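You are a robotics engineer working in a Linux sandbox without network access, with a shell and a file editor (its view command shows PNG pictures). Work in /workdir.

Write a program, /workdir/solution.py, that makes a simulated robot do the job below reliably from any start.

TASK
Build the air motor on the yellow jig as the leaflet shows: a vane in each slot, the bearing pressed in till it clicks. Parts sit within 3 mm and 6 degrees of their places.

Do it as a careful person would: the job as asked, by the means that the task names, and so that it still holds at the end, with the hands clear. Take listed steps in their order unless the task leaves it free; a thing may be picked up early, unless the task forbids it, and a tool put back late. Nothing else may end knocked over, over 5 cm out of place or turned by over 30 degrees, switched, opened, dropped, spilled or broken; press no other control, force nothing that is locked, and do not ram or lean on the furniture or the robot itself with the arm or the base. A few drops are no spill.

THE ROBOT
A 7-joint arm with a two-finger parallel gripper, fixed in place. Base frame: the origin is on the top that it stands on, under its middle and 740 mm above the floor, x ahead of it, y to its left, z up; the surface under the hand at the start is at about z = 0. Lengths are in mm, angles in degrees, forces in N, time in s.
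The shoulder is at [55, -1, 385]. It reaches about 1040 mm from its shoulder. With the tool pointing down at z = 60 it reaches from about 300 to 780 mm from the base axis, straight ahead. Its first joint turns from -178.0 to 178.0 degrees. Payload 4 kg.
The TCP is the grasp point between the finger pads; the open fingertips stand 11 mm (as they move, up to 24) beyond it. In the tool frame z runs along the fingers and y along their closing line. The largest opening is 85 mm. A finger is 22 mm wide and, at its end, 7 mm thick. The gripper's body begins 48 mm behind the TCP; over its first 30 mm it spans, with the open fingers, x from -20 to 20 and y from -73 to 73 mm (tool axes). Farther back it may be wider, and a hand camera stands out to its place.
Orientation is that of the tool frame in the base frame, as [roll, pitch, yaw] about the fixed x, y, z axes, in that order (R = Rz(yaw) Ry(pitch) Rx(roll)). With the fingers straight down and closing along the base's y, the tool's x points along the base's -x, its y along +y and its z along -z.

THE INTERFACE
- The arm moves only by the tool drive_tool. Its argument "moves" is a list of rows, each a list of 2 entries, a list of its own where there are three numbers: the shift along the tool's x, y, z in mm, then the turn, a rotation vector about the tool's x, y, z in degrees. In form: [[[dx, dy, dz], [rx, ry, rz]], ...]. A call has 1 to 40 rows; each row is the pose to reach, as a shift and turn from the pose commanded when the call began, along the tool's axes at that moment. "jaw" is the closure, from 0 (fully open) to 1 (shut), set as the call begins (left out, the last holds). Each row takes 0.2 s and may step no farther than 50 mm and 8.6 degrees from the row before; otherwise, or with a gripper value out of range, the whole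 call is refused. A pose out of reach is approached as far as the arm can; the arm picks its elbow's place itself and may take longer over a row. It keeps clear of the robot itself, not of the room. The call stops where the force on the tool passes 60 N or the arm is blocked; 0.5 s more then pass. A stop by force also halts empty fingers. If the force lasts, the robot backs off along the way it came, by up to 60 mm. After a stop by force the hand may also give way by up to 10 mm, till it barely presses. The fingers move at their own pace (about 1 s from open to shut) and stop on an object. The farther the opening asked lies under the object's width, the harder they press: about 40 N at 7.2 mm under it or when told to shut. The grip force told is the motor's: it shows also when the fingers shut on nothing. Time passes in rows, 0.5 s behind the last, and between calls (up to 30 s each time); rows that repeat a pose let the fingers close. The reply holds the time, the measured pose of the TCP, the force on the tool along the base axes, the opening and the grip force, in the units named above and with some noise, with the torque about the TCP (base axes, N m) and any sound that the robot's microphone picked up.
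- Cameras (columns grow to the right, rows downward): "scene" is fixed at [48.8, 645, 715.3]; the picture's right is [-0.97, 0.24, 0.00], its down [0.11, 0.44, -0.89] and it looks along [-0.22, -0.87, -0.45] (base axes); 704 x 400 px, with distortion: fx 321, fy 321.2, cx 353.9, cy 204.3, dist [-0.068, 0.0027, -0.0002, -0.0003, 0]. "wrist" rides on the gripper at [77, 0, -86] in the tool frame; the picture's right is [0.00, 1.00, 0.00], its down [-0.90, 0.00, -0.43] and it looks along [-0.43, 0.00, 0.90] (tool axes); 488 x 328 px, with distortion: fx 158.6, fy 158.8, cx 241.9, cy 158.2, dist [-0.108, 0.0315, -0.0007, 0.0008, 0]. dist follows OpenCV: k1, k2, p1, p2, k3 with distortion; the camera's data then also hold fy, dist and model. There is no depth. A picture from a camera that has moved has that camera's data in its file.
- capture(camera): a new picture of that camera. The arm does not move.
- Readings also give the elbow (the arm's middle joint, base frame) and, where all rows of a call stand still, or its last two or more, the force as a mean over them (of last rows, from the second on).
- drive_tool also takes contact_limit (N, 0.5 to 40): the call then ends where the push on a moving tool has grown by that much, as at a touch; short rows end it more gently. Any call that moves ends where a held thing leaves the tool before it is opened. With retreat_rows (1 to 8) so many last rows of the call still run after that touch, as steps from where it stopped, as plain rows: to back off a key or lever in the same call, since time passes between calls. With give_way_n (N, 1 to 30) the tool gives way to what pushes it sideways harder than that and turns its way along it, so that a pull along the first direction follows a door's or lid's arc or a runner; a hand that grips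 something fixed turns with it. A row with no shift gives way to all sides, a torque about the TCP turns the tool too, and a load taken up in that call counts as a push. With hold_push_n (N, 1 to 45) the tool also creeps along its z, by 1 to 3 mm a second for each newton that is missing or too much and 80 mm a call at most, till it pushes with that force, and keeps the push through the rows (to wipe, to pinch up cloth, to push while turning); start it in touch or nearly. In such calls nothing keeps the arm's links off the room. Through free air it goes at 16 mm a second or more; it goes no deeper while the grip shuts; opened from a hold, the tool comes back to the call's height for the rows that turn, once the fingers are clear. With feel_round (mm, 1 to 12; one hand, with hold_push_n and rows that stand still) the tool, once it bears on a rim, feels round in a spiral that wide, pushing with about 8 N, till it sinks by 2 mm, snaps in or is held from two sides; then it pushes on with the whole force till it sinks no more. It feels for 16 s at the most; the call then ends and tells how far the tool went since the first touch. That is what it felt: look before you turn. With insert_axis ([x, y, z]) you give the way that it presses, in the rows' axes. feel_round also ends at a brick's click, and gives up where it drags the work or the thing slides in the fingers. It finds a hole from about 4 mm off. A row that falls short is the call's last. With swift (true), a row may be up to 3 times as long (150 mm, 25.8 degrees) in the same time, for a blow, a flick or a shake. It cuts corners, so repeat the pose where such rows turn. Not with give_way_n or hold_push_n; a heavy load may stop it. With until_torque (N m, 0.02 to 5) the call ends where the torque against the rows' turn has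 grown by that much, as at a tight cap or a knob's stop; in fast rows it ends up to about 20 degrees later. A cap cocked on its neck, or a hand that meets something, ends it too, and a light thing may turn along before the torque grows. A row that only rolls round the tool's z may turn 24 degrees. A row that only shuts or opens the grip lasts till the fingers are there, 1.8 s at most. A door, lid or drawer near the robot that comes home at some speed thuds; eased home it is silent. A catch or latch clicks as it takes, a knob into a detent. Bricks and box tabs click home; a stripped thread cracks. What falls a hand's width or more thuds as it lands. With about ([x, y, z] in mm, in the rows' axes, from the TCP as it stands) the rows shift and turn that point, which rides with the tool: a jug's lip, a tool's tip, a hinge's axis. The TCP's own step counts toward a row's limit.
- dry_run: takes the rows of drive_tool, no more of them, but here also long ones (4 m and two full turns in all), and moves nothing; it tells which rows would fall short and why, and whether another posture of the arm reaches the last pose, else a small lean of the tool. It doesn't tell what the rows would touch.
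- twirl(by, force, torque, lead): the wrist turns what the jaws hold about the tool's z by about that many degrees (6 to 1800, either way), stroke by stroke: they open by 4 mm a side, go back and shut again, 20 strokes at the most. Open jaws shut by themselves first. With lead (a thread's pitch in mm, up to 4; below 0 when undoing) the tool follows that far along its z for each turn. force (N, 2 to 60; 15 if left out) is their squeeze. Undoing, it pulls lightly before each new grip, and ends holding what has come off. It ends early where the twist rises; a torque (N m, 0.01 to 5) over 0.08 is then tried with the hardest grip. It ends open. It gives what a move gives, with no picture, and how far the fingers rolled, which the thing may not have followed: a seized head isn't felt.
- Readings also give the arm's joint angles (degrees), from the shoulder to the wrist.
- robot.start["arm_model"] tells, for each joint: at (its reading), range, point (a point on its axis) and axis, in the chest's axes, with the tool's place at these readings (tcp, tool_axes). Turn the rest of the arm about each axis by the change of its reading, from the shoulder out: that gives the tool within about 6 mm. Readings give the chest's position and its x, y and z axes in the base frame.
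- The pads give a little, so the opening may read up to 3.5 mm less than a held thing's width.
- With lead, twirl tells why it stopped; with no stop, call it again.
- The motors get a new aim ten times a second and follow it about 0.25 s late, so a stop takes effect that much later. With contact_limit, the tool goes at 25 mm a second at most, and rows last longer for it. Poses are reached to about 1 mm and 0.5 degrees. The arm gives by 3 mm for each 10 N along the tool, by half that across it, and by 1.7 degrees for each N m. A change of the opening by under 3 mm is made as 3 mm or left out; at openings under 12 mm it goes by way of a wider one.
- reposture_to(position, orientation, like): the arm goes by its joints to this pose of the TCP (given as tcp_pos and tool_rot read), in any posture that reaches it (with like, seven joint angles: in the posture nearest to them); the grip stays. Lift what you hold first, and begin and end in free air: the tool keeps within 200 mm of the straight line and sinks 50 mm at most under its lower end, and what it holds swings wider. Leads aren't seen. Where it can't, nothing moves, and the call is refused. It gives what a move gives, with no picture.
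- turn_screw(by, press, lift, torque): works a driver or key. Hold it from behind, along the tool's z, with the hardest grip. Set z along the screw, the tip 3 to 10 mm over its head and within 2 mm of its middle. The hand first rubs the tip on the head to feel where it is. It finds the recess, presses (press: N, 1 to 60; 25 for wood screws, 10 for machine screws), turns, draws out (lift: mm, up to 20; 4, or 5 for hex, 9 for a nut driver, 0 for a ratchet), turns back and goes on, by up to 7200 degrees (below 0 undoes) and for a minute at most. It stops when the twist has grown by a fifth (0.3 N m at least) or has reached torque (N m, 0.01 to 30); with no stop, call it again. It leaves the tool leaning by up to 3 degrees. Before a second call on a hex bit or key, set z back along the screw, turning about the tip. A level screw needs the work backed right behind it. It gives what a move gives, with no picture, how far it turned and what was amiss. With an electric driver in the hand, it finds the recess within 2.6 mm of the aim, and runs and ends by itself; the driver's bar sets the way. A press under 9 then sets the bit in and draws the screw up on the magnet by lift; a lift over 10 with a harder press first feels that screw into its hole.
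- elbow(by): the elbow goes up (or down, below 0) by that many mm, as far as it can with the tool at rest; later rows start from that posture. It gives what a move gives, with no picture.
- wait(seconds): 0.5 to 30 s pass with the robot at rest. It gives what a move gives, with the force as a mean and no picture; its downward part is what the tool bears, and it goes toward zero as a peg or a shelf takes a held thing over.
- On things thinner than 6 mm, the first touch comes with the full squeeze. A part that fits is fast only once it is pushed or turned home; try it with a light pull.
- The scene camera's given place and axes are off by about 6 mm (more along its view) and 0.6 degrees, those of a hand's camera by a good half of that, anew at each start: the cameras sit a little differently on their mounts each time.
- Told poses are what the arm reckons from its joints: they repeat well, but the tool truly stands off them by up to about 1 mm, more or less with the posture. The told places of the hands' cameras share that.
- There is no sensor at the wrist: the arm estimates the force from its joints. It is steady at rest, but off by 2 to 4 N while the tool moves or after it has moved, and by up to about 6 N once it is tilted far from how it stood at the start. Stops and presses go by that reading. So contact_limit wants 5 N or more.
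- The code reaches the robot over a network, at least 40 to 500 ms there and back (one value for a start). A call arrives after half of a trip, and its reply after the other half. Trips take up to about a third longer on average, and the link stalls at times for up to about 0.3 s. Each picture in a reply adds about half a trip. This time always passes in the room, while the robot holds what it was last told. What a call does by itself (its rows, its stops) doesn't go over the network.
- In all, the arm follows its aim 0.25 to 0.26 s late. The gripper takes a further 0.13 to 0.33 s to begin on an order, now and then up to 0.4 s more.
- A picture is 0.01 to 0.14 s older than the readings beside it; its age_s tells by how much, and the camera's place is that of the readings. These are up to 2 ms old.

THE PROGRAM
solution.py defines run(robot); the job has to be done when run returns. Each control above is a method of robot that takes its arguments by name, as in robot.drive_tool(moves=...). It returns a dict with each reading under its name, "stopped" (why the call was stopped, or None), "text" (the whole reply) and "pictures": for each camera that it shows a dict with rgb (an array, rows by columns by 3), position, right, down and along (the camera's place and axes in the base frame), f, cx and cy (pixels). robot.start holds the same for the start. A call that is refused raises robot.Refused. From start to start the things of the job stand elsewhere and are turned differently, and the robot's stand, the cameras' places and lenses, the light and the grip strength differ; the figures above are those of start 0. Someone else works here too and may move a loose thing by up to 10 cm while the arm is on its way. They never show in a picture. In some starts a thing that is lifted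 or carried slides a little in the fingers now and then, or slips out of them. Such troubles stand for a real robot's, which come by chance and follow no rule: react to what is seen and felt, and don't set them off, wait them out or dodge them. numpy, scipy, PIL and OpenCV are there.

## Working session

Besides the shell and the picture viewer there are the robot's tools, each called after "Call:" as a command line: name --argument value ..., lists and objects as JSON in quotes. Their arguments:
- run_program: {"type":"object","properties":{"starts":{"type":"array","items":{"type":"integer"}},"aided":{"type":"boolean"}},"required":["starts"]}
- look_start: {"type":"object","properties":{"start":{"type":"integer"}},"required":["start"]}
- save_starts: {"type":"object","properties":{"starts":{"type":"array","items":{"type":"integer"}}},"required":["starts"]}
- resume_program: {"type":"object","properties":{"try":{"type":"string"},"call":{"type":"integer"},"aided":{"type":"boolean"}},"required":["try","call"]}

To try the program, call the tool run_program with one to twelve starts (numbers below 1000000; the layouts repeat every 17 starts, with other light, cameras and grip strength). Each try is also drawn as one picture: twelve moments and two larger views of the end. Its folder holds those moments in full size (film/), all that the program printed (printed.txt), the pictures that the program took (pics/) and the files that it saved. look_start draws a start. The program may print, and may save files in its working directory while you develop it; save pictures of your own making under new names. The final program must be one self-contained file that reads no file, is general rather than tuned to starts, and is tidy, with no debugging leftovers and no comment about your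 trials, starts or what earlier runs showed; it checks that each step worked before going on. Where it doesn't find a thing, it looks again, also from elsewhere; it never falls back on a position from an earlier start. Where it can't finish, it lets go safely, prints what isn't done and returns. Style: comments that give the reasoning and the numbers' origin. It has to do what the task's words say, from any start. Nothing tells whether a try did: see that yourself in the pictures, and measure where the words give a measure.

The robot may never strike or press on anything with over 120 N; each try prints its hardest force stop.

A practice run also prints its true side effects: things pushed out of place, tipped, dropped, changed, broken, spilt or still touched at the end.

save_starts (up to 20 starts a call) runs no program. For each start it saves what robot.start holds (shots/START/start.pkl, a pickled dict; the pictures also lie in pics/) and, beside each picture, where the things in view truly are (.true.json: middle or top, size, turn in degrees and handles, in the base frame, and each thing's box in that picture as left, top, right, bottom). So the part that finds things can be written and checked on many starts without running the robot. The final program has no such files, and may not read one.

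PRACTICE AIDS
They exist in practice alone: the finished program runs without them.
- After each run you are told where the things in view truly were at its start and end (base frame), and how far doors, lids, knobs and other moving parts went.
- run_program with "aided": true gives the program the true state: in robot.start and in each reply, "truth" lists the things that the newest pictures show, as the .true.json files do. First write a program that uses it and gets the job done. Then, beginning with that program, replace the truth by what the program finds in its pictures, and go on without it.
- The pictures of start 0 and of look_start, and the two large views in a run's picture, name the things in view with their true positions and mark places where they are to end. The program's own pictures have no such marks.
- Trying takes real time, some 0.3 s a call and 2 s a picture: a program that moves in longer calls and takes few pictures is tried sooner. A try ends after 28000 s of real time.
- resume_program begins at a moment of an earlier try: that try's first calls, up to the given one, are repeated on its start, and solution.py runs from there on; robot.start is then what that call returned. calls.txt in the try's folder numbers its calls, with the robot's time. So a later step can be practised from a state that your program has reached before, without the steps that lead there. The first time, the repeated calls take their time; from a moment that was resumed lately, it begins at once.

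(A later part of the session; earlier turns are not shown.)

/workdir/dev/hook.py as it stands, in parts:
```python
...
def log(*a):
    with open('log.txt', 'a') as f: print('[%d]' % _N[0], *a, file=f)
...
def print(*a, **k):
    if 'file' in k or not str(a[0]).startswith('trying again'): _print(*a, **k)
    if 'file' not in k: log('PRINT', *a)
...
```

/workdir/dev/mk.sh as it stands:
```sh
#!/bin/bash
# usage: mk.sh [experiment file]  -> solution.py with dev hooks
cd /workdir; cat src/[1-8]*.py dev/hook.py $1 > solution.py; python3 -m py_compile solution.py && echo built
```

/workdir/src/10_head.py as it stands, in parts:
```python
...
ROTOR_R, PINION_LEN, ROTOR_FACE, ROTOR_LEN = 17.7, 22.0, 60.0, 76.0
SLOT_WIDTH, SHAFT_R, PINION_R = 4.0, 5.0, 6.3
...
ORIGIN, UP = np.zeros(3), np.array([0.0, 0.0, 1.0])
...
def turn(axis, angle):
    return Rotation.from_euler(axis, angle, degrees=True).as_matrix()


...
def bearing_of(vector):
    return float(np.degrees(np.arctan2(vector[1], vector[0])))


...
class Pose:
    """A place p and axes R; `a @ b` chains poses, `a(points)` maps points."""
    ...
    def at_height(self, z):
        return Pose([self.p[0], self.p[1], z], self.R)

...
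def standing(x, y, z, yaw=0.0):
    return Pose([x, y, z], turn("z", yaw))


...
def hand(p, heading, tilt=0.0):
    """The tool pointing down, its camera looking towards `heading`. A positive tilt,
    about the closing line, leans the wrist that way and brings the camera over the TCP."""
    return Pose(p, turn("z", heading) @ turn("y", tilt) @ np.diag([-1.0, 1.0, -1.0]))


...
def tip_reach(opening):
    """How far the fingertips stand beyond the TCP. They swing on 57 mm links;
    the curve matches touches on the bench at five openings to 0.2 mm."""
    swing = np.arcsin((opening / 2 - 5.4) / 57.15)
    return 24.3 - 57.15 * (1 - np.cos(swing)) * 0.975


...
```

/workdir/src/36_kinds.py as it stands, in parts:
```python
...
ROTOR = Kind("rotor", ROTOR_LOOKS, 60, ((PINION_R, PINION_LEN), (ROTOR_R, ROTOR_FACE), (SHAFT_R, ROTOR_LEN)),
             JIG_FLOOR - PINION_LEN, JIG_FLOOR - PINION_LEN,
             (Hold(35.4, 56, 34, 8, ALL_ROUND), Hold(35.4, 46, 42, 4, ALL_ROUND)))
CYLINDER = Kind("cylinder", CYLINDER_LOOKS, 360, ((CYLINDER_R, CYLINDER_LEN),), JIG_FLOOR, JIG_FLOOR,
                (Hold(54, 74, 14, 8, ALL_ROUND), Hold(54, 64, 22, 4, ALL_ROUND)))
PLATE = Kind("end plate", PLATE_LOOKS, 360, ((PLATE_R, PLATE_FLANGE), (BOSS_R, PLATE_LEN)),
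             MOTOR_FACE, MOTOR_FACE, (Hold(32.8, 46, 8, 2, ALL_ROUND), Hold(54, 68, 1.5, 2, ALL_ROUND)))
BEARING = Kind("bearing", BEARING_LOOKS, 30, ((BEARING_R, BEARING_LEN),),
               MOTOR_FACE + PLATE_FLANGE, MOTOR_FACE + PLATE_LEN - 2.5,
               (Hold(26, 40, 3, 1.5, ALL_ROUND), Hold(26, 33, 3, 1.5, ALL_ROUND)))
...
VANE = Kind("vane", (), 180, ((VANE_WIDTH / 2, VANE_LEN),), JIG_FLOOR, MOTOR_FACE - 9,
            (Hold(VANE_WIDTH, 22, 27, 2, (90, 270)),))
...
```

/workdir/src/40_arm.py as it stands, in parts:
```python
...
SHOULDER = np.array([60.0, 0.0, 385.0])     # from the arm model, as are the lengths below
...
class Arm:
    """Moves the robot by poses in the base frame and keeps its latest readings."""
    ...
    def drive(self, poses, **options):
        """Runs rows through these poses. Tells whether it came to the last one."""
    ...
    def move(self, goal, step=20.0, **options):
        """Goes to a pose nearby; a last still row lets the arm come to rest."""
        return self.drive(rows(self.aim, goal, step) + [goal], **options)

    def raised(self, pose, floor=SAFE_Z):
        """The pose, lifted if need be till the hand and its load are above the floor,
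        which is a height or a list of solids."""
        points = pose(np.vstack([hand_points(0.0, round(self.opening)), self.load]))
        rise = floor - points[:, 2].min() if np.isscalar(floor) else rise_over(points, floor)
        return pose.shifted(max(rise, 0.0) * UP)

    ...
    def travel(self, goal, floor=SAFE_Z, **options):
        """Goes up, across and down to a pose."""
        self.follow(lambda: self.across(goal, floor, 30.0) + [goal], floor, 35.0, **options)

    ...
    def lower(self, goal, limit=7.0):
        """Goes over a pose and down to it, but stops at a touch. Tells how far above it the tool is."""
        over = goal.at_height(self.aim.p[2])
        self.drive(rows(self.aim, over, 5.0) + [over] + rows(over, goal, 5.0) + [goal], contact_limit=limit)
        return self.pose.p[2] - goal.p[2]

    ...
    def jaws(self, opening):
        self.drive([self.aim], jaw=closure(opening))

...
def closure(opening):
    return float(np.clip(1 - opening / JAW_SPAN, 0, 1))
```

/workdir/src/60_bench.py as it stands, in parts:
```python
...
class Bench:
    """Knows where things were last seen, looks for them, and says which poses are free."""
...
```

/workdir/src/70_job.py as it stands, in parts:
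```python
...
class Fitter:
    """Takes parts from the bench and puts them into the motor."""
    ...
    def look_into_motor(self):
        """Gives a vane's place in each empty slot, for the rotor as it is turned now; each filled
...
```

```bash
cd /workdir && cat dev/e16.py; cat dev/hook.py; cat dev/radii.py; ls runs | tail -45; for r in 030 031 032 033 034 035; do python3 dev/radii.py $r; done
```

```text
def run(robot):
    global VANE_NIP
    a = Arm(robot); f = Fitter(a); b = f.bench; f.fit_part(ROTOR); b.locate('rack'); J = b.jig
    VAR = [(9.0, 3.0), (9.0, -3.0), (6.5, 0.0), (6.5, 0.0)]; k0 = int(abs(J.p[0] * 10)) % 4
    for k, yaw in enumerate((60, 120, 0, 180)):
        VANE_NIP, tilt = VAR[(k + k0) % 4]
        R = b.built[ROTOR]; y = min(R.yaw + np.arange(0, 360, 60), key=lambda y: abs(wrap(y - J.yaw - yaw)))
        r0 = VANE_PLACE + (1.4 if tilt < 0 else 0)
        slot = standing(*((R.p + r0 * towards(y))[:2]), JIG_FLOOR + VANE_NIP + 0.8 + (0.9 if tilt > 0 else 0), y) @ Pose(R=turn('y', tilt))
        pose = min(b.racked_vanes(), key=lambda v: apart(v.p, SHOULDER))
        route = plan(list(nips()), pose, [slot, slot @ standing(0, 0, 0, 180)], b.solids(without=pose))
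        if not route: log('RES noroute'); continue
        try:
            f.bring_vane(pose, route)
        except Trouble as t:
            log('RES', VANE_NIP, tilt, 'LOST'); continue
        a.travel(hand(J([0, 0, 135]), bearing_of(J.p - SHOULDER) + 180), jaw=0.0); v = a.look()
        T = [t for t in v.truth if t['name'] == 'fibre vane' and apart(t['centre'], slot.p) < 9]; C = [t['centre'] for t in v.truth if t['name'] == 'slotted rotor']
        log('RES', VANE_NIP, tilt, yaw, ['%.1f/%d' % (apart(t['centre'], C[0]), t['tilt']) for t in T])


# ---- dev hooks
import pickle as _pk, time as _time, sys as _sys
np.set_printoptions(suppress=True, linewidth=200, precision=1)
_N = [0]; _LOG = []
def log(*a):
    with open('log.txt', 'a') as f: print('[%d]' % _N[0], *a, file=f)
_print = print
def print(*a, **k):
    if 'file' in k or not str(a[0]).startswith('trying again'): _print(*a, **k)
    if 'file' not in k: log('PRINT', *a)
_NAMES = {'rotor': 'slotted rotor', 'cylinder': 'motor cylinder', 'end plate': 'end plate', 'bearing': 'rotor bearing', 'vane': 'fibre vane'}
def truth(view, kind, pose):
    T = [t for t in view.truth or [] if t['name'] == _NAMES[kind.name]]
    if not T: return ''
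    c = pose(kind.length / 2 * UP)
    t = min(T, key=lambda t: np.linalg.norm(c - t['centre']))
    return '| true-est %s yaw %.0f tilt %s' % (t['centre'] - c, wrap(t['yaw'] - pose.yaw, kind.period), t['tilt'])
def _look(self, name=None):
    o = self.robot.capture(camera="wrist")
    picture = o["pictures"]["wrist"]
    _N[0] += 1
    if name is None:
        f = _sys._getframe(1); names = []
        while f is not None and f.f_code.co_name != 'run' and len(names) < 2:
            if not f.f_code.co_name.startswith('<'): names.append(f.f_code.co_name)
            f = f.f_back
        name = '%03d_' % _N[0] + '-'.join(names)
    o['arm'] = {k: v for k, v in self.reply.items() if k != 'pictures'}; o['mount'] = self.mount
    _pk.dump(o, open(f'snap_{name}.pkl', 'wb'))
    v = View(picture, self.pose.p, self.opening, self.mount); v.name = name; v.truth = o.get('truth')
    def meta(kind, pose):
        o['meta'] = (kind, pose.p, pose.R); _pk.dump(o, open(f'snap_{name}.pkl', 'wb'))
    v.meta = meta
    return v
Arm.look = _look
_note = Arm.note
def _note2(self, reply):
    _note(self, reply)
    if reply.get('heard'): log('  HEARD', reply['heard'], 't', reply['clock'])
Arm.note = _note2
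def st(a, tag=''):
    r = a.reply
    log(tag, 'p', a.pose.p, 'err', a.pose.p - a.aim.p, 'F', r.get('mean force', r['wrist_force']), 'w', r['gripper_width'], r['grasp_force'], 't', r['clock'], (r['stopped'] or '')[:60])
def vanes_in(views, J):
    C = J.inverse(); T = {tuple(t['centre']): t for v in views for t in v.truth or [] if t['name'] == 'fibre vane'}
    R = [t['centre'] for v in views for t in v.truth or [] if t['name'] == 'slotted rotor']
    if not R: return ''
    return '| V ' + ' '.join('%d:%.1f' % (bearing_of(C(c)) % 360, apart(c, R[0])) + ('' if abs(c[2] - 61) < 1 else '@%.0f' % c[2]) for c in sorted(T, key=lambda c: bearing_of(C(c)) % 360) if apart(c, J.p) < 40)
import sys,glob,re
for d in sorted(sum((glob.glob(f'runs/{r}_*') for r in sys.argv[1:]),[])):
    L=open(d+'/log.txt').read().split('\n'); V={}
    for l in L:
        if '] motor' in l and '| V' in l:
            for a,r in re.findall(r'(\d+):([\d.]+(?:@\d+)?)',l.split('| V')[1]): V[round(int(a)/60)%6]=r
    taps=[l for l in L if '] tap (' in l]
    print(d[5:],'wide',V.get(1),V.get(2),'mid',V.get(0),V.get(3),'narrow',V.get(4),V.get(5),'| taps',len(taps),'missed',sum(float(re.search(r'left (\S+)',l)[1])>5 for l in taps), 'left',[re.search(r'left (\S+)',l)[1] for l in taps if 'z 47' in l])
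028_start15
028_start17
028_start18
028_start19
028_start3
028_start4
028_start6
029_start19
030_start1
030_start17
030_start19
030_start4
030_start6
030_start9
031_start1
032_start0
032_start1
032_start15
032_start17
032_start2
032_start3
032_start5
032_start7
033_start17
034_start17
035_start0
035_start10
035_start11
035_start12
035_start13
035_start14
035_start16
035_start17
035_start2
035_start5
035_start7
035_start8
036_start0
036_start10
036_start12
036_start13
036_start2
036_start5
036_start7
036_start8
030_start1 wide 17.7 13.3 mid 12.7 12.7 narrow 12.4 12.4 | taps 6 missed 0 left []
030_start17 wide None None mid None None narrow None None | taps 0 missed 0 left []
030_start19 wide 12.6 13.3 mid 12.0 13.5 narrow 13.3 12.6 | taps 6 missed 0 left []
030_start4 wide 12.4 13.3 mid 12.7 13.5 narrow 13.6 13.6 | taps 6 missed 0 left []
030_start6 wide 12.4 12.4 mid 13.5 12.7 narrow 13.6 14.3 | taps 26 missed 20 left []
030_start9 wide 12.4 12.6 mid 12.8 12.7 narrow 12.4 12.6 | taps 6 missed 0 left []
031_start1 wide None None mid None None narrow None None | taps 0 missed 0 left []
032_start0 wide 13.3 13.3 mid 12.7 13.5 narrow 13.6 13.3 | taps 7 missed 0 left []
032_start1 wide 13.6 13.3 mid 14.9 12.7 narrow 12.4 14.3 | taps 6 missed 0 left []
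032_start15 wide 13.3 13.6 mid 12.7 12.7 narrow 12.4 13.3 | taps 7 missed 1 left []
032_start17 wide 13.3 12.4 mid 13.5 12.7 narrow 12.6 14.6 | taps 7 missed 0 left []
032_start2 wide 12.4 12.4 mid 12.7 12.7 narrow 14.3 13.6 | taps 6 missed 0 left []
032_start3 wide 13.0 12.5 mid 13.0 14.0 narrow 12.5 13.0 | taps 7 missed 0 left []
032_start5 wide 13.6 15.3 mid 12.7 12.7 narrow 13.3 13.6 | taps 8 missed 1 left []
032_start7 wide 13.3 12.6 mid 14.1 12.7 narrow 12.6 13.3 | taps 7 missed 0 left []
033_start17 wide None None mid None None narrow None None | taps 0 missed 0 left []
034_start17 wide None None mid None None narrow None None | taps 0 missed 0 left []
035_start0 wide None None mid None None narrow None None | taps 3 missed 0 left []
035_start10 wide None None mid None None narrow None None | taps 7 missed 3 left []
035_start11 wide None None mid None None narrow None None | taps 4 missed 0 left []
035_start12 wide None None mid None None narrow None None | taps 4 missed 0 left []
035_start13 wide None None mid None None narrow None None | taps 4 missed 0 left []
035_start14 wide None None mid None None narrow None None | taps 4 missed 0 left []
035_start16 wide None None mid None None narrow None None | taps 4 missed 0 left []
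035_start17 wide None None mid None None narrow None None | taps 3 missed 0 left []
035_start2 wide None None mid None None narrow None None | taps 4 missed 0 left []
035_start5 wide None None mid None None narrow None None | taps 4 missed 0 left []
035_start7 wide None None mid None None narrow None None | taps 3 missed 0 left []
035_start8 wide None None mid None None narrow None None | taps 4 missed 0 left []
```

```bash
cd /workdir && grep -h RES runs/03[345]_*/log.txt | sed 's/^\[[0-9]*\] //' | sort | column -c 160; for d in runs/032_*; do echo == $d; grep "] motor\|] turn\|] tap" $d/log.txt | sed 's/share.*litter//' | cut -c1-170 | head -12; done | head -120
```

```text
== runs/032_start0
[20]   hold first share 0.63 shift [-0.3  0.4  0. ] turn [ 0.  -0.   0.4] | true-est [-0.4  0.6  0. ] yaw -0 tilt 1
[25]   hold first share 0.69 shift [-0.2  0.3 -0. ] turn [ 0.   0.  -1.3] | true-est [ 0.4  0.5 -0. ] yaw 1 tilt 0
[29] motor [ 0.4 -0.6] yaw 0.3  0 [] | V 
[31] tap (0.0, 0.0) z 52 left 0.0 F [0.6 0.4 1.3]
[33] motor [-0.2 -0.9] yaw 1.0  0 ['60:13.0'] | V 60:12.4
[35] tap (0.0, 0.0) z 52 left 0.0 F [-1.6  1.1  1.1]
[37] motor [-0.8 -0.7] yaw -0.2  0 ['59:13.0', '119:14.0'] | V 60:13.3 124:13.3
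[39] tap (0.0, 0.0) z 52 left 0.1 F [0.9 0.9 0.9]
[41] motor [-0.5 -0.4] yaw 0.5  0 ['60:13.5', '120:14.0', '180:14.0'] | V 60:13.3 124:13.3 183:13.5
[43] tap (0.0, 0.0) z 6 left 0.2 F [ 2.2 -0.7  2.2]
[45] motor [-0.1 -0.5] yaw 0.4  0 ['60:13.5', '120:14.0', '180:13.5'] | V 60:13.3 124:13.3 183:13.5
[50] tap (0.0, 0.0) z 52 left -0.2 F [0.8 0.8 0.7]
== runs/032_start1
[19]   hold first share 0.63 shift [-0.6  0.5  0. ] turn [-0.  -0.   2.1] | true-est [0.3 0.2 0. ] yaw -2 tilt 0
[24]   hold first share 0.70 shift [ 0.7 -0.1 -0. ] turn [-0.  -0.   0.7] | true-est [ 0.9 -0.2 -0. ] yaw -0 tilt 0
[28] motor [-0.5 -0.5] yaw 0.9  0 [] | V 
[30] tap (0.0, 0.0) z 52 left -0.0 F [-2.3  0.3 -0.8]
[32] motor [-0.4 -0.6] yaw 0.4  0 ['60:13.0'] | V 61:13.6
[34] tap (0.0, 0.0) z 52 left 0.3 F [-0.7 -0.3  0.5]
[36] motor [-0.3 -0.5] yaw 1.0  0 ['60:13.0', '120:13.5'] | V 61:13.6 123:13.3
[38] tap (0.0, 0.0) z 52 left 0.0 F [-1.6  0.   1. ]
[40] motor [-0.3 -0.4] yaw 1.2  0 ['61:13.0', '121:13.0', '1:14.5'] | V 1:14.9 61:13.6 123:13.3
[42] tap (0.0, 0.0) z 52 left 0.4 F [-1.6 -0.1  1.7]
[44] motor [-0.2 -0.6] yaw 1.0  0 ['60:13.0', '120:13.5', '180:12.5', '0:13.5'] | V 1:14.9 61:13.6 123:13.3 181:12.7
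[46] tap (0.0, 0.0) z 71 left -0.2 F [ 0.8 -0.9  0.5]
== runs/032_start15
[19]   hold first share 0.80 shift [-0.6  0.3 -0. ] turn [-0.  -0.   0.3] | true-est [ 0.2  0.4 -0. ] yaw -0 tilt 0
[24]   hold first share 0.84 shift [-0.2 -0.  -0. ] turn [-0.  -0.  -0.8] | true-est [ 0.9  0.5 -0. ] yaw 0 tilt 0
[28] motor [ 0.3 -0.2] yaw 0.8  0 [] | V 
[30] tap (0.0, 0.0) z 52 left 0.2 F [ 0.8 -0.6  0.7]
[32] motor [ 0.  -0.5] yaw 0.9  0 ['60:13.0'] | V 60:12.6
[34] tap (0.0, 0.0) z 52 left -0.8 F [ 1.2 -0.3 -0.9]
[36] motor [-0.2 -0.4] yaw 1.3  0 ['61:12.5', '121:15.5'] | V 60:12.6 122:16.3
[36] turn -181 w 9.7 err [0.2 0.  0. ] F [1.0, -0.5, 0.0] [-0.04, 0.07, 0.14]
[38] motor [-0.1  0.1] yaw 8.9  0 ['248:13.5', '308:13.0'] | V 250:13.0 308:13.2
[38] turn -9 w 9.7 err [-0.3 -0.1 -0.6] F [1.4, -0.8, -0.8] [0.1, 0.05, 0.28]
[40] motor [ 0.2 -0.2] yaw -0.4  0 ['239:13.5', '299:13.0'] | V 240:13.3 300:13.6
[42] tap (0.0, 0.0) z 52 left -0.2 F [0.3 0.8 1.7]
== runs/032_start17
[19]   hold first share 0.72 shift [-0.6  0.7  0. ] turn [ 0.  -0.   0.4] | true-est [1.3 1.  0. ] yaw -0 tilt 0
[24]   hold first share 0.74 shift [-1.3 -0.  -0. ] turn [-0.   0.   0.1] | true-est [ 1.3  1.4 -0. ] yaw -0 tilt 0
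[28] motor [-0.2 -0.1] yaw -0.1  0 [] | V 
[30] tap (0.0, 0.0) z 52 left -0.5 F [ 1.   0.3 -0.9]
[32] motor [-0.6 -0.5] yaw 0.7  0 ['120:13.5'] | V 121:12.4
[34] tap (0.0, 0.0) z 52 left -0.2 F [ 1.6 -1.3  0.9]
[36] motor [-0.3 -0.8] yaw 1.3  0 ['61:12.5', '121:13.0'] | V 62:12.4 121:12.4
[38] tap (0.0, 0.0) z 52 left -0.5 F [-0.1  0.1  0.1]
[40] motor [-0.5 -0.8] yaw 2.0  0 ['61:12.0', '121:13.5', '1:12.0'] | V 5:13.5 62:12.4 121:12.4
[42] tap (0.0, 0.0) z 6 left 0.1 F [ 0.9 -2.6  2.1]
[44] motor [-0.4 -0.7] yaw 1.4  0 ['61:12.5', '121:13.0', '1:12.0'] | V 5:13.5 62:12.4 121:12.4
[49] tap (0.0, 0.0) z 52 left -0.3 F [1.1 0.3 0.5]
== runs/032_start2
[19]   hold first share 0.74 shift [-0.3  0.8  0. ] turn [ 0.  -0.   0.7] | true-est [0.2 0.1 0. ] yaw -0 tilt 0
[24]   hold first share 0.91 shift [-0.3  0.6  0.1] turn [ 0.1 -0.   0.6] | true-est [ 0.1 -0.6  0. ] yaw -1 tilt 0
[28] motor [-0.3 -0.4] yaw -0.3  0 [] | V 
[30] tap (0.0, 0.0) z 52 left -0.4 F [ 0.9  0.  -0.9]
[32] motor [-0.4 -0.6] yaw 0.1  0 ['120:13.0'] | V 
[34] tap (0.0, 0.0) z 52 left -0.3 F [ 0.2 -0.9 -1.6]
[36] motor [ 0.1 -0.7] yaw -0.4  0 ['59:12.5', '119:13.0'] | V 57:12.4 119:12.4
[38] tap (0.0, 0.0) z 52 left -0.1 F [-0.2  0.2 -0.8]
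[40] motor [ 0.4 -0.7] yaw -0.7  0 ['59:12.5', '119:13.0', '179:12.5'] | V 57:12.4 119:12.4 180:12.7
[42] tap (0.0, 0.0) z 52 left 0.2 F [-0.9 -0.4  1.2]
[44] motor [-0.1 -0.7] yaw -0.7  0 ['59:12.5', '119:13.0', '179:12.5', '359:12.0'] | V 57:12.4 119:12.4 180:12.7 359:12.7
[46] tap (0.0, 0.0) z 71 left -1.1 F [ 0.2 -0.2 -0.3]
== runs/032_start3
[19]   hold first share 0.65 shift [-0.7  0.   0.1] turn [-0.   0.  -0.1] | true-est [0.2 0.6 0. ] yaw -1 tilt 0
[24]   hold first share 0.73 shift [-0.3  0.4 -0. ] turn [0. 0. 1.] | true-est [-0.5 -0.1 -0. ] yaw -1 tilt 0
[28] motor [-0.4 -0.1] yaw -0.5  0 [] | V 
[30] tap (0.0, 0.0) z 52 left 0.1 F [ 2.   0.7 -1.3]
[32] motor [-0.2 -0.4] yaw 0.1  0 ['120:13.0'] | V 122:13.0
[36] motor [-0.4 -0.3] yaw -0.7  0 ['119:13.0'] | V 122:13.0
[41] tap (0.0, 0.0) z 52 left 0.2 F [ 0.4 -0.6 -1.7]
[43] motor [-0.3 -0.5] yaw -1.0  0 ['119:13.5', '59:12.5'] | V 57:13.0 122:13.0
[45] tap (0.0, 0.0) z 52 left 0.5 F [1.8 0.6 1.3]
[47] motor [-0.  -0.6] yaw -0.2  0 ['119:13.0', '179:13.5', '59:12.0'] | V 57:13.0 122:13.0 179:14.0
[49] tap (0.0, 0.0) z 6 left 0.4 F [ 0.7 -0.2  0.7]
[51] motor [-0.2 -0.8] yaw -0.2  0 ['119:13.5', '179:13.0', '59:12.5'] | V 57:13.0 122:13.0 179:14.0
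== runs/032_start5
[19]   hold first share 0.60 shift [-0.4  0.2 -0. ] turn [-0.  -0.   0.1] | true-est [-0.4  0.9 -0. ] yaw -0 tilt 1
[24]   hold first share 0.63 shift [-0.6  0.1 -0. ] turn [ 0.  -0.   0.4] | true-est [-0.2 -0.3 -0. ] yaw -0 tilt 0
[28] motor [ 0.1 -0.5] yaw -0.4  0 [] | V 
[30] tap (0.0, 0.0) z 52 left 27.0 F [-0.8 -0.   0.7]
[30] tap (0.0, -0.8) z 52 left 0.4 F [-0.7  0.6  2.7]
[32] motor [ 0.7 -0.5] yaw -1.6  0 ['118:16.0'] | V 121:16.5
[32] turn -178 w 9.6 err [-0.1 -0.7  0.5] F [-0.8, -1.3, 2.3] [0.11, 0.21, -0.07]
[34] motor [ 0.7 -0.5] yaw 8.6  0 ['308:13.5'] | V 305:13.2
[34] turn -9 w 9.6 err [ 0.5 -0.8  0.3] F [-0.3, -0.7, 1.8] [0.04, 0.01, -0.07]
[36] motor [ 0.7 -0.4] yaw -0.0  0 ['299:13.5'] | V 297:13.6
[38] tap (0.0, 0.0) z 52 left -0.2 F [-0.   1.3  2.4]
[40] motor [ 0.6 -0.7] yaw 0.5  0 ['120:15.0', '300:13.0'] | V 123:15.3 297:13.6
== runs/032_start7
[19]   hold first share 0.73 shift [-0.2  0.3  0. ] turn [ 0.   0.  -0.2] | true-est [ 0.1 -0.3 -0. ] yaw -1 tilt 1
[24]   hold first share 0.87 shift [-0.6  0.2 -0. ] turn [-0.   0.  -0.3] | true-est [ 0.8  0.4 -0. ] yaw -0 tilt 0
[28] motor [0.  0.1] yaw -0.5  0 [] | V 
[30] tap (0.0, 0.0) z 52 left -0.3 F [-0.2 -0.7  0.5]
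[32] motor [ 0.3 -0.4] yaw 0.1  0 ['120:12.0'] | V 117:13.3
[34] tap (0.0, 0.0) z 52 left -0.2 F [-1.  -0.3 -0.8]
[36] motor [ 0.1 -0.4] yaw -0.1  0 ['59:12.5', '119:12.5'] | V 59:13.3 117:12.6
[38] tap (0.0, 0.0) z 52 left 0.1 F [-0.2  0.2 -0.5]
[40] motor [ 0.2 -0.6] yaw 0.8  0 ['60:12.5', '120:12.5', '180:13.0'] | V 59:12.6 117:13.3 179:14.1
[42] tap (0.0, 0.0) z 6 left 0.2 F [-0.5 -0.1 -1.1]
[44] motor [ 0.3 -0.4] yaw -0.1  0 ['59:12.5', '119:12.0', '179:12.0'] | V 59:12.6 117:13.3 179:14.1
[49] tap (0.0, 0.0) z 52 left 0.4 F [ 0.  -0.4 -2.3]bash: column: command not found
```

```bash
cd /workdir && grep -h RES runs/03[345]_*/log.txt | sed 's/^\[[0-9]*\] //' | sort | paste - - - ; python3 - <<'E'
import glob,re
# first-drop radii (truth, right after each release) by slot class
for run in ('027','028','030','032','036'):
    out={}
    for d in sorted(glob.glob(f'runs/{run}_*')):
        prev={};last=None
        try: L=open(d+'/log.txt').read().split('\n')
        except: continue
        for l in L:
            if '] tap (' in l: last=re.search(r'z (\d+)',l)[1]
            if '] turn ' in l: last=None
            if '] motor' in l and '| V' in l:
                V={round(int(a)/60)%6:r for a,r in re.findall(r'(\d+):([\d.]+)',l.split('| V')[1])}
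                if last:
                    for k in V:
                        if k not in prev: out.setdefault((last,{1:'wide',2:'wide',0:'mid',3:'mid'}.get(k,'narrow')),[]).append(float(V[k]))
                prev=V or prev; last=None
    for k in sorted(out): print(run,k,sorted(out[k]))
E
```

```text
RES 6.5 0.0 0 ['12.7/0']	RES 6.5 0.0 0 ['12.7/0']	RES 6.5 0.0 0 ['12.7/0']
RES 6.5 0.0 0 ['12.7/0']	RES 6.5 0.0 0 ['12.7/0']	RES 6.5 0.0 0 ['12.7/0']
RES 6.5 0.0 0 ['12.8/0']	RES 6.5 0.0 0 ['13.0/0']	RES 6.5 0.0 0 []
RES 6.5 0.0 0 []	RES 6.5 0.0 120 ['12.4/0']	RES 6.5 0.0 120 ['12.4/0']
RES 6.5 0.0 120 ['12.6/0']	RES 6.5 0.0 120 ['13.6/0']	RES 6.5 0.0 120 []
RES 6.5 0.0 180 ['12.7/0']	RES 6.5 0.0 180 ['12.7/0']	RES 6.5 0.0 180 []
RES 6.5 0.0 180 []	RES 6.5 0.0 180 []	RES 6.5 0.0 180 []
RES 6.5 0.0 60 ['12.4/0']	RES 6.5 0.0 60 ['13.6/0']	RES 9.0 -3.0 120 ['12.4/0']
RES 9.0 -3.0 120 ['12.6/0']	RES 9.0 -3.0 120 ['13.6/0']	RES 9.0 -3.0 120 []
RES 9.0 -3.0 120 []	RES 9.0 -3.0 120 []	RES 9.0 -3.0 120 []
RES 9.0 -3.0 180 ['12.7/0']	RES 9.0 -3.0 180 []	RES 9.0 -3.0 60 ['13.0/0']
RES 9.0 -3.0 60 ['13.3/0']	RES 9.0 -3.0 60 ['13.6/0']	RES 9.0 3.0 0 ['12.7/0']
RES 9.0 3.0 0 ['12.7/0']	RES 9.0 3.0 180 []	RES 9.0 3.0 60 ['12.4/0']
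RES 9.0 3.0 60 ['12.6/0']	RES 9.0 3.0 60 ['12.6/0']	RES 9.0 3.0 60 ['13.3/0']
RES 9.0 3.0 60 ['13.6/0']	RES 9.0 3.0 60 ['14.3/0']	RES 9.0 3.0 60 ['14.3/0']
RES noroute	RES noroute	RES noroute
028 ('109', 'narrow') [13.6, 13.6]
028 ('47', 'mid') [12.0, 12.7, 12.7, 12.7, 12.7, 13.0, 13.0, 13.5, 14.9, 14.9]
028 ('47', 'wide') [12.5, 12.6, 12.6, 13.0, 13.3, 13.3, 13.3, 13.3, 13.6, 13.9, 14.3, 14.6]
028 ('71', 'narrow') [12.4, 12.4, 12.4, 12.6, 12.6, 13.0, 13.3, 13.6, 13.6, 13.9]
030 ('109', 'narrow') [14.9]
030 ('52', 'mid') [12.0, 12.0, 12.7, 12.7, 12.7, 12.7, 12.8, 13.5, 13.5, 14.1]
030 ('52', 'wide') [12.4, 12.4, 12.4, 12.4, 12.6, 13.3, 13.3, 13.3, 14.3, 17.7]
030 ('71', 'narrow') [12.4, 12.4, 12.4, 12.6, 13.0, 13.3, 13.3, 13.6, 13.6]
032 ('52', 'mid') [11.3, 12.0, 12.7, 12.7, 12.7, 12.7, 12.7, 12.7, 12.7, 12.7, 13.5, 13.5, 14.0, 14.1, 14.1, 14.9]
032 ('52', 'wide') [12.4, 12.4, 12.4, 12.4, 12.4, 12.4, 12.6, 13.0, 13.0, 13.3, 13.3, 13.3, 13.3, 13.3, 13.6, 13.6, 15.3, 16.3, 16.5]
032 ('71', 'narrow') [12.4, 12.4, 12.5, 12.5, 12.6, 12.6, 13.3, 13.3, 13.6, 13.6, 14.3, 14.3, 14.6]
036 ('53', 'mid') [12.7, 13.5, 13.5, 14.1, 14.1, 14.1, 14.1, 14.2, 14.2, 14.2, 14.9, 15.6, 15.6, 16.3]
036 ('53', 'wide') [12.4, 12.4, 12.6, 13.0, 13.2, 13.3, 13.3, 13.3, 13.3, 13.6, 13.6, 13.6, 13.6, 14.3, 14.6, 14.6, 14.9, 15.5, 15.5, 17.5, 18.4]
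036 ('71', 'mid') [12.7]
036 ('71', 'narrow') [12.4, 12.4, 12.6, 12.6, 13.3, 13.3, 13.3, 13.6, 14.6, 14.6, 14.6, 14.9]
```

```bash
cd /workdir && for d in runs/027_* runs/028_* runs/029_* runs/030_* runs/032_* runs/036_*; do [ -f $d/log.txt ] && echo "$d nips $(grep -c 'route vane w 3.0 14' $d/log.txt) edge $(grep -c 'route vane w 10 22\|route vane w 10.0 22' $d/log.txt) | $(grep -A8 'route vane' $d/log.txt | grep -o 'route vane w [0-9.]* [0-9.]*\|PRINT.*' | tr '\n' ';' | grep -o 'route vane w [0-9.]* [0-9.]*;PRINT[^;]*' | sed 's/route vane w//; s/PRINT trying again://' | cut -c1-60 | tr '\n' '|')"; done; ls runs/035_start0; cat runs/035_start0/calls.txt | head -5
```

```text
runs/027_start0 nips 0 edge 0 | 
runs/027_start10 nips 0 edge 0 | 
runs/027_start11 nips 0 edge 0 | 
runs/027_start12 nips 0 edge 0 | 
runs/027_start16 nips 0 edge 0 | 
runs/027_start2 nips 0 edge 0 | 
runs/027_start5 nips 0 edge 0 | 
runs/027_start7 nips 0 edge 0 | 
runs/028_start1 nips 4 edge 2 |  3.0 14.0; the vane is not in the fingers|
runs/028_start15 nips 5 edge 2 |  3.0 14.0; stopped in row 5: the held thing left the tool|
runs/028_start17 nips 11 edge 3 |  3.0 14.0; stopped in row 4: the held thing left the tool| 3.0 14.0; stopped in row 4: the held thing left the tool| 3.0 14.0; stopped in row 3: the held thing left the tool| 3.0 14.0; stopped in row 4: the held thing left the tool| 3.0 14.0; stopped in row 4: the held thing left the tool| 3.0 14.0; the fingers didn't shut on the vane| 3.0 14.0; the vane is not in the fingers| 38.0 48.0; the fingers didn't shut on the vane| 3.0 14.0; stopped in row 3: the held thing left the tool| 3.0 14.0; the vane is not in the fingers|
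runs/028_start18 nips 4 edge 2 | 
runs/028_start19 nips 0 edge 0 | 
runs/028_start3 nips 5 edge 3 |  3.0 14.0; the fingers didn't shut on the vane|
runs/028_start4 nips 0 edge 0 | 
runs/028_start6 nips 5 edge 2 |  3.0 14.0; stopped in row 5: the held thing left the tool|
runs/029_start19 nips 0 edge 0 | 
runs/030_start1 nips 5 edge 2 |  3.0 14.0; stopped in row 5: the held thing left the tool|
runs/030_start17 nips 0 edge 0 | 
runs/030_start19 nips 4 edge 2 | 
runs/030_start4 nips 4 edge 2 | 
runs/030_start6 nips 6 edge 1 |  3.0 14.0; stopped in row 17: the held thing left the tool|
runs/030_start9 nips 4 edge 2 | 
runs/032_start0 nips 4 edge 3 | 
runs/032_start1 nips 4 edge 2 | 
runs/032_start15 nips 6 edge 0 | 
runs/032_start17 nips 4 edge 3 | 
runs/032_start2 nips 4 edge 2 | 
runs/032_start3 nips 5 edge 3 |  3.0 14.0; stopped in row 4: the held thing left the tool|
runs/032_start5 nips 5 edge 2 | 
runs/032_start7 nips 4 edge 3 | 
runs/036_start0 nips 4 edge 3 | 
runs/036_start10 nips 5 edge 1 | 
runs/036_start12 nips 4 edge 2 | 
runs/036_start13 nips 4 edge 2 | 
runs/036_start2 nips 4 edge 2 | 
runs/036_start5 nips 4 edge 2 | 
runs/036_start7 nips 4 edge 3 | 
runs/036_start8 nips 6 edge 0 | 
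calls.txt
film
film.png
log.txt
pics
printed.txt
snap_001_views-search_jig.pkl
snap_002_measure_jig-__init__.pkl
snap_003_measure_jig-__init__.pkl
snap_004_measure_jig-__init__.pkl
snap_005_measure_jig-__init__.pkl
snap_006_measure_jig-__init__.pkl
snap_007_measure_jig-__init__.pkl
snap_008_measure_jig-__init__.pkl
snap_009_measure_jig-__init__.pkl
snap_010_look_down_on-survey.pkl
snap_011_look_down_on-survey.pkl
snap_012_look_down_on-survey.pkl
snap_013_look_down_on-survey.pkl
snap_014_look_down_on-survey.pkl
snap_015_look_down_on-survey.pkl
snap_016_look_down_on-survey.pkl
snap_017_look_down_on-survey.pkl
snap_018_views_of-measure.pkl
snap_019_views_of-measure.pkl
snap_020_look_at_hold-take.pkl
snap_021_views_of-measure.pkl
snap_022_views_of-measure.pkl
snap_023_views_of-measure.pkl
snap_024_views_of-measure.pkl
snap_025_.pkl
snap_026_.pkl
snap_027_.pkl
solution.py
1 3.0 s drive_tool
2 3.2 s capture
3 6.7 s drive_tool
4 6.8 s capture
5 8.8 s drive_tool
```

```bash
cd /workdir && for d in runs/033_start17 runs/034_start17 runs/035_start17; do echo == $d; tail -n +1 $d/log.txt | cut -c1-190 | tail -28; done; cat dev/e15.py
```

```text
== runs/033_start17
[0] PRINT [ 0.8  0.6 -0. ]
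[1] PRINT shut tcp [ 553.3 -394.3  108.4] w 0.0 G 34.0 F [0.8, 0.5, 0.2] [([554.0, -408.0, 25.0], 41.0, 6)] stopped in row 4: the held thing left th
[2] PRINT up0 tcp [ 552.9 -394.6  116.7] w 0.0 G 34.1 F [1.5, 1.0, -1.9] [([554.0, -408.0, 25.0], 41.0, 6)] 
[3] PRINT up1 tcp [ 553.1 -394.7  124.5] w 0.0 G 34.0 F [-0.5, 1.7, 0.0] [([554.0, -408.0, 25.0], 41.0, 6)] 
[4] PRINT up2 tcp [ 553.6 -393.8  132.6] w 0.0 G 33.8 F [0.5, 1.0, -0.5] [([554.0, -408.0, 25.0], 41.0, 6)] 
[5] PRINT up3 tcp [ 553.4 -394.   140.3] w 0.0 G 34.3 F [-0.9, 0.6, 0.1] [([554.0, -408.0, 25.0], 41.0, 6)] 
[6] PRINT up4 tcp [ 553.3 -394.1  148.2] w 0.0 G 34.1 F [-1.3, 1.4, -1.6] [([554.0, -408.0, 25.0], 41.0, 6)] 
== runs/034_start17
[0] PRINT [ 0.8  0.7 -0. ]
[1] PRINT shut tcp [ 556.5 -401.1   63.8] w 2.8 G 36.8 F [0.1, 2.1, 0.6] [([553.0, -405.0, 25.0], 41.0, 1)] 
[1]   short: [-0.1  0.4 -0.2] stopped in row 2: the held thing left the tool; the commanded pose is now the measured one [-42.2, 65.4, -7.5, 60.0, 8.5, 54.9, 75.5] 
[2] PRINT up0 tcp [ 556.7 -401.5   72. ] w 0.0 G 34.0 F [0.3, 1.0, -1.1] [([554.0, -407.0, 25.0], 41.0, 0)] stopped in row 2: the held thing left th
[3] PRINT up1 tcp [ 556.7 -401.8   80. ] w 0.0 G 34.1 F [0.2, 0.5, 0.2] [([554.0, -407.0, 25.0], 41.0, 0)] 
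[4] PRINT up2 tcp [ 556.4 -401.5   87.7] w 0.0 G 34.0 F [0.6, 1.0, 0.8] [([554.0, -407.0, 25.0], 41.0, 0)] 
[5] PRINT up3 tcp [ 556.3 -401.4   96.1] w 0.0 G 34.6 F [0.5, 1.1, -0.2] [([554.0, -407.0, 25.0], 41.0, 0)] 
[6] PRINT up4 tcp [ 556.6 -402.2  104.3] w 0.0 G 34.7 F [0.7, 1.4, 1.4] [([554.0, -407.0, 25.0], 41.0, 0)] 
== runs/035_start17
[7]   elbow [-57.0, 42.8, -11.9, 97.7, -15.7, 46.2, 115.5] [-0.5  0.3 -0.3]
[8] jig [ 452.1 -254.9    0. ] 135.1 mount [-2.7  0.8 -5.5 -0.2 -0.1 -0.3] share 0.97
[16] survey {'rotor': [0.77, 0.62], 'cylinder': [0.86, 0.45], 'end plate': [0.87, 0.48], 'bearing': [0.59, 0.29], 'vane': [0.4, 0.32], 'rack': [0.73, 0.22], 'block': [0.84, 0.48]}
[18] measure rotor [ 589.6 -327.6   38. ] 53.3 share 0.81  | true-est [1.4 1.6 0. ] yaw -0 tilt 0 [0.81, 0.81, 0.4]
[18] route rotor w 35.4 56 to [ 452.1 -254.9   20. ] [(-20, 0), (63, 0)]
[18] take: left -0.6 err [-0.4  0.4 -0.6] F [-0.7, 0.3, 1.1]
[18]   shut 36.0
[19]   hold first share 0.75 shift [-1.2  1.   0. ] turn [-0.   0.   0.5] | true-est [0.2 1.4 0. ] yaw -0 tilt 1
[19] set_in rotor 0 left 0.1 err [-0.3 -0.5] F [-0.1, -0.6, -0.9]
[21] measure rotor [ 451.4 -255.5   57.7] 14.9 share 0.90  | true-est [1.6 1.5 0.3] yaw 0 tilt 0 [0.89, 0.9, 0.61]
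[21]   elbow [-22.5, 39.3, 16.2, 101.2, -15.5, 41.6, -76.1] [ 0.  -0.4 -0.2]
[23] measure rack [ 610.7 -473.    -0. ] 131.5 share 1.00
[23] route vane w 3.0 14.0 to [ 464.3 -251.7   52.7] [(80, 0), (46, -3)]
[23] take: left -0.4 err [ 0.3 -0.3 -0.4] F [-0.5, -0.8, 0.2]
[23]   shut 3.1
[23] tap (0.0, 0.0) z 53 left -0.5 F [-0.7 -1.1  0.8]
[24] RES 9.0 3.0 60 ['13.6/0']
[24] route vane w 3.0 14.0 to [ 455.7 -241.3   51.8] [(82, 0), (-74, -3)]
[24] take: left -0.6 err [ 0.1 -0.  -0.6] F [-0.6, -0.2, 0.2]
[24]   shut 3.1
[24] tap (0.0, 0.0) z 52 left -0.2 F [ 1.7 -0.8 -0.1]
[25] RES 9.0 -3.0 120 ['12.4/0']
[25] route vane w 3.0 14.0 to [ 461.  -263.9   49.3] [(81, 0), (-12, 0)]
[25] take: left -0.9 err [-0.1 -0.6 -0.9] F [0.6, 1.2, 1.5]
[25]   shut 3.1
[25] tap (0.0, 0.0) z 49 left -0.9 F [ 0.8  0.3 -0.6]
[26] RES 6.5 0.0 0 ['12.7/0']
[26] RES noroute
def show_v(a, tag):
    v = a.look(tag)
    V = [t for t in v.truth if t['name'] == 'fibre vane' and apart(t['centre'], a.pose.p) < 25]
    print(tag, 'tcp', a.pose.p, 'w', a.opening, 'G', a.reply['grasp_force'], 'F', a.reply['wrist_force'], [(t['centre'], t['yaw'], t['tilt']) for t in V], (a.reply['stopped'] or '')[:40])
def run(robot):
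    a = Arm(robot); print(a.pose.R[:, 0])
    show_v(a, 'shut')
    for k in range(5):
        a.lift(8); show_v(a, 'up%d' % k)
```

```bash
cd /workdir && for k in 11 12 13 14; do echo "== e$k"; cat dev/e$k.py | cut -c1-200 | head -30; done; grep -l "turn" runs/0{1,2}*/printed.txt | head; tail -5 runs/036_start13/calls.txt; grep -n capture runs/036_start13/calls.txt | sed -n '83,88p'
```

```text
== e11
def run(robot):
    a = Arm(robot)
    def s(tag):
        r = a.reply; log(tag, 't', r['clock'], np.array(r['joint angles']), np.array(r['elbow']), 'p', a.pose.p, 'err', a.pose.p - a.aim.p, r['tool_rot'], r.get('stopped'))
    s('start'); log(list(a.reply.keys()))
    a.lift(60); s('lift')
    a.note(robot.elbow(by=400)); s('elbow'); log(a.reply['text'])
    a.lift(10); s('lift')
    a.lift(100); s('lift')
    g = hand(a.aim.p, bearing_of(a.aim.p - SHOULDER) + 180)
    az = bearing_of(a.aim.p - SHOULDER)
    a.note(robot.reposture_to(position=g.p.tolist(), orientation=Rotation.from_matrix(g.R).as_euler('xyz', degrees=True).tolist(), like=[az, 30, 0, 90, 0, 60, 0])); a.aim = g
    s('repost'); log(a.reply['text'])
    a.lift(-10); s('lift')
    a.travel(hand(a.aim.p - 100 * UP, az + 180 + 120)); s('tw')
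    a.travel(hand(a.aim.p, az + 180 - 120)); s('tw')
    a.note(robot.elbow(by=400)); s('elbow'); log(a.reply['text'])
    a.lift(10); s('lift')
    a.note(robot.elbow(by=400)); s('elbow'); log(a.reply['text'])
== e12
def run(robot):
    a = Arm(robot); F = Fitter(a); B = F.bench
    for kind, n in ((PLATE, 7), (BEARING, 7), (CYLINDER, 5)):
        for i in range(n):
            pose = B.measure(kind, B.guesses[kind][0])
            if not pose: break
            B.guesses[kind] = [pose]
            try:
                grip, goal = F.route(kind, pose, [B.jig @ standing(0, 0, kind.release, yaw) for yaw in range(0, 360, kind.period)])
                F.take(kind, pose, grip); F.carry(goal); F.look_at_hold(); F.set_down(pose)
                log('CARRY ok', kind.name)
            except Trouble as t:
                log('CARRY lost', kind.name, t); F.let_go(); v = a.look(); log([(t['centre'], t['tilt']) for t in v.truth if t['name'] == _NAMES[kind.name]])
                B.survey(SURVEYS[0])
== e13
import random
def run(robot):
    a = Arm(robot); F = Fitter(a); B = F.bench; rng = random.Random(int(B.jig.p[0] * 1000))
    edges = [B.jig([x, s * 50, 0]) for x in (-50, 55) for s in (-1, 1)] + [B.jig([s * 78, 0, 0]) for s in (-1, 1)]
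    R = B.locate('rack'); edges += [R([x, s * 32, 0]) for x in (-80, 0) for s in (-1, 1)]
    edges = [e for e in edges if 380 < apart(e, SHOULDER) < 600]; rng.shuffle(edges); used = []
    for kind in (ROTOR, CYLINDER, PLATE, BEARING):
        try:
            pose = B.locate(kind)
            spot = next((e for e in edges if all(apart(e, u) > 90 for u in used)), None) if rng.random() < 0.5 else None
            edge = spot is not None
            if not edge: spot = B.free_spot(B.jig([rng.uniform(-150, 150), rng.uniform(-200, 100), 0]))
            used.append(spot)
            tilt = 0 if edge and rng.random() < .6 else rng.choice([80, 90, 90, 95])
            goals = []
            for yaw in range(0, 360, 30):
              for spin in range(0, 360, 90):
                g = standing(0, 0, 0, yaw) @ Pose(R=turn('y', tilt)) @ standing(0, 0, 0, spin); g = g.shifted(spot - kind.middle(g))
                goals.append(g.shifted((((52 if edge else 12) - kind.hull(g)[:, 2].min())) * UP))
            rng.shuffle(goals)
            grip, goal = plan(grips_on(kind, pose), pose, goals[:16], B.solids(without=pose))
            F.take(kind, pose, grip); F.carry(goal); a.lower(goal @ F.held.inverse()); F.let_go(); B.guesses[kind] = [standing(*spot)]
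            log('DROPPED', kind.name, edge, tilt)
        except (Trouble, TypeError) as t:
            log('lost', kind.name, t); F.grip and F.let_go()
    V = [look_down_on(a, B.jig([x, y, 0.0]), 280.0) for x, y in SURVEYS[0]]
    for kind in (ROTOR, CYLINDER, PLATE, BEARING):
        T = [t for v in V for t in v.truth or [] if t['name'] == _NAMES[kind.name]]
        if T:
            W = B.views_of(np.array(T[0]['centre']) + [rng.uniform(-5, 5), rng.uniform(-5, 5), 5], 3)
== e14
def run(robot):
    a = Arm(robot)
    log(robot.start['arm_model'] if 'arm_model' in robot.start else '')
    for r in (165, 188, 210):
        p = r * towards(-40.0) + 30 * UP; out = []
        for lean, twist in ((-30, -22), (-20, 0), (-40, 0), (-50, 0), (0, 90), (-20, 45), (-30, 45), (-30, 90), (20, 135), (30, 135), (40, 135), (50, 140), (40, 170)):
            g = hand(p, bearing_of(p - SHOULDER) + 180 + twist, lean)
            W = [g.at_height(200.), g]
            S = [a.aim.inverse() @ w for w in W]
            t = robot.dry_run(moves=[[s.p.tolist(), Rotation.from_matrix(s.R).as_rotvec(degrees=True).tolist()] for s in S])
            log(r, lean, twist, 'strain %.1f' % strain(g), 'stretch %.0f' % np.linalg.norm(g(WRIST) - SHOULDER), 'gap %.0f' % gap(g(hand_points(54, 74)), [post(Pose(), STAND_R + 15.0, 300.0)]), t['tex
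    log({k: v for k, v in t.items() if k != 'text'})
411 999.2 s drive_tool
412 1000.4 s drive_tool
413 1001.5 s drive_tool
414 1002.9 s drive_tool
415 1004.3 s drive_tool
287:287 683.2 s capture
298:298 713.5 s capture
300:300 717.2 s capture
303:303 724.0 s capture
306:306 729.5 s capture
311:311 744.1 s capture
```

```bash
cd /workdir && grep "] jig" runs/036_start13/log.txt; cat > dev/e18.py <<'E'
def run(robot):
    a = Arm(robot)
    J = standing(JX, JY, 0.0, JYAW); a.mount = np.array(MOUNT)
    b = Bench.__new__(Bench); b.arm = a; b.jig = J; b.leaflet = None; b.racked = set()
    b.guesses = {k: [] for k in (ROTOR, CYLINDER, PLATE, BEARING, VANE, 'rack', 'block')}
    b.built = {ROTOR: J.at_height(ROTOR.home), CYLINDER: J.at_height(CYLINDER.home)}
    f = Fitter.__new__(Fitter); f.arm = a; f.bench = b
    f.look_into_motor()
    def spin(angle, per_row, lift=0.0, dwell=0):
        top = b.built[ROTOR](ROTOR_LEN * UP)
        start = hand(top + (tip_reach(2 * SHAFT_R) - 10.0) * UP, bearing_of(top - SHOULDER) + 180.0 - angle / 2)
        a.travel(a.raised(start), jaw=closure(16.0)); a.lower(start); a.jaws(0.0)
        if lift: a.lift(lift); start = a.aim
        n = int(np.ceil(abs(angle) / per_row))
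        P = [Pose(start.p, turn('z', angle * (k + 1) / n) @ start.R) for k in range(n)]
        for k in range(0, n, 7 if per_row > 8 else 20):
            a.drive(P[k:k + (7 if per_row > 8 else 20)])
        if lift: a.lift(-lift)
        a.jaws(16.0); a.move(a.raised(a.aim))
        log('SPIN', angle, per_row, lift)
        f.look_into_motor()
    for per_row, lift in ((8, 0), (23, 0), (1.5, 0), (8, 2.0), (8, -1.5), (1.5, 2.0)):
        spin(180, per_row, lift)
    spin(-180, 8)
E
python3 - <<'E'
import re
l=[x for x in open('/workdir/runs/036_start13/log.txt') if '] jig' in x][0]
m=re.search(r'jig \[(.*?)\] (\S+) mount \[(.*?)\]',l)
p=m[1].split(); s=open('/workdir/dev/e18.py').read()
s=s.replace('JX',p[0]).replace('JYAW',m[2]).replace('JY',p[1]).replace('MOUNT','['+','.join(m[3].split())+']')
open('/workdir/dev/e18.py','w').write(s)
E
head -4 dev/e18.py; dev/mk.sh dev/e18.py
```

```text
[8] jig [ 487.7 -147.7    0. ] 135.1 mount [ 0.3  1.   1.2  0.1 -0.1 -0. ] share 0.96
def run(robot):
    a = Arm(robot)
    J = standing(487.7, -147.7, 0.0, 135.1); a.mount = np.array([0.3,1.,1.2,0.1,-0.1,-0.])
    b = Bench.__new__(Bench); b.arm = a; b.jig = J; b.leaflet = None; b.racked = set()
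built
```

Call:
resume_program --try "036_start13" --call 300 --aided true

```text
start 13: the program ran to its end; ended at 941 s after 96 calls; force stops 0; side effects: none; picture: runs/037_start13/film.png
truly, at the start (base frame, mm): slotted rotor middle [294.0, 76.0, 38.0], turned -33.0 degrees; motor cylinder middle [303.0, -163.0, 19.0], turned -140.0 degrees; fibre vane middle [488.0, -244.0, 25.0], turned 69.0 degrees; fibre vane middle [521.0, -257.0, 25.0], turned 69.0 degrees; fibre vane middle [555.0, -270.0, 25.0], turned 69.0 degrees; end plate middle [512.0, -488.0, 8.0], turned -67.0 degrees; rotor bearing middle [778.0, -219.0, 4.0], turned 103.0 degrees; leaflet middle [681.0, 70.0, 133.0], turned -31.0 degrees; vane rack middle [572.0, -276.0, 10.0], turned -21.0 degrees; rotor block middle [389.0, 36.0, 15.0], turned -45.0 degrees
truly, at the end (base frame, mm): slotted rotor middle [488.0, -148.0, 58.0], turned -168.0 degrees; motor cylinder middle [488.0, -148.0, 61.0], turned -44.0 degrees; fibre vane middle [484.0, -161.0, 61.0], turned 77.0 degrees; fibre vane middle [474.0, -151.0, 61.0], turned 18.0 degrees; fibre vane middle [498.0, -159.0, 61.0], turned -41.0 degrees; fibre vane middle [477.0, -136.0, 61.0], turned -41.0 degrees; fibre vane middle [505.0, -144.0, 61.0], turned -159.0 degrees; end plate middle [512.0, -488.0, 8.0], turned -67.0 degrees; rotor bearing middle [778.0, -219.0, 4.0], turned 103.0 degrees; vane rack middle [571.0, -276.0, 10.0], turned -21.0 degrees; rotor block middle [389.0, 36.0, 15.0], turned -45.0 degrees; leaflet middle [681.0, 70.0, 133.0], turned -31.0 degrees
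```

```bash
cd /workdir && sed 's/share.*litter//' runs/037_start13/log.txt | cut -c1-220
```

```text
[2] motor [-0.2 -0.1] yaw -1.7  0 ['358:13.5', '58:12.0', '118:12.0', '178:13.5', '238:14.0', '298:14.0'] | V 60:12.4 118:12.6 176:13.5 235:14.3 296:13.6 356:13.5
[2] SPIN 180 8 0
[4] motor [-0.5  0.7] yaw -1.7  0 ['358:15.0', '58:13.0', '118:13.0', '178:14.0', '238:14.5', '298:19.0'] | V 62:14.3 119:12.6 177:14.1 234:16.5 298:19.6 359:16.3
[4] SPIN 180 23 0
[6] motor [-0.8  0.2] yaw -2.2  0 ['357:15.5', '57:13.0', '117:13.0', '177:14.0', '237:15.0', '297:18.5'] | V 58:14.3 119:13.6 174:15.6 233:17.3 291:18.4 357:16.3
[6] SPIN 180 1.5 0
[8] motor [-0.5  0.7] yaw -2.2  0 ['357:15.0', '57:13.0', '117:13.0', '177:14.0', '237:17.0', '297:18.5'] | V 58:14.3 119:13.6 174:15.6 233:17.3 294:18.0 357:16.3
[8] SPIN 180 8 2.0
[10] motor [-0.6  0.4] yaw -2.7  0 ['357:16.0', '57:13.5', '117:13.0', '177:14.0', '237:15.0', '297:19.0'] | V 58:14.3 119:13.6 177:14.9 233:17.3 294:18.0 357:16.3
[10] SPIN 180 8 -1.5
[12] motor [-1.   0.1] yaw -4.2  0 ['355:16.0', '55:13.5', '115:12.5', '175:14.0', '235:15.0', '295:17.0'] | V 58:14.1 119:12.6 174:14.9 230:17.3 291:19.3 355:17.8
[12] SPIN 180 1.5 2.0
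[14] motor [-0.6  0.5] yaw -4.4  0 ['355:16.5', '55:13.5', '115:12.5', '175:14.0', '235:17.0', '295:19.0'] | V 58:14.1 115:13.0 174:14.9 230:18.2 291:19.3 355:17.8
[14] SPIN -180 8 0.0
[16] motor [-0.2 -0.1] yaw -1.8  0 ['358:15.0', '58:13.5', '118:13.0', '178:14.5', '238:16.5', '298:18.5'] | V 58:14.3 119:13.6 177:14.9 236:17.5 297:17.7 357:16.3
```

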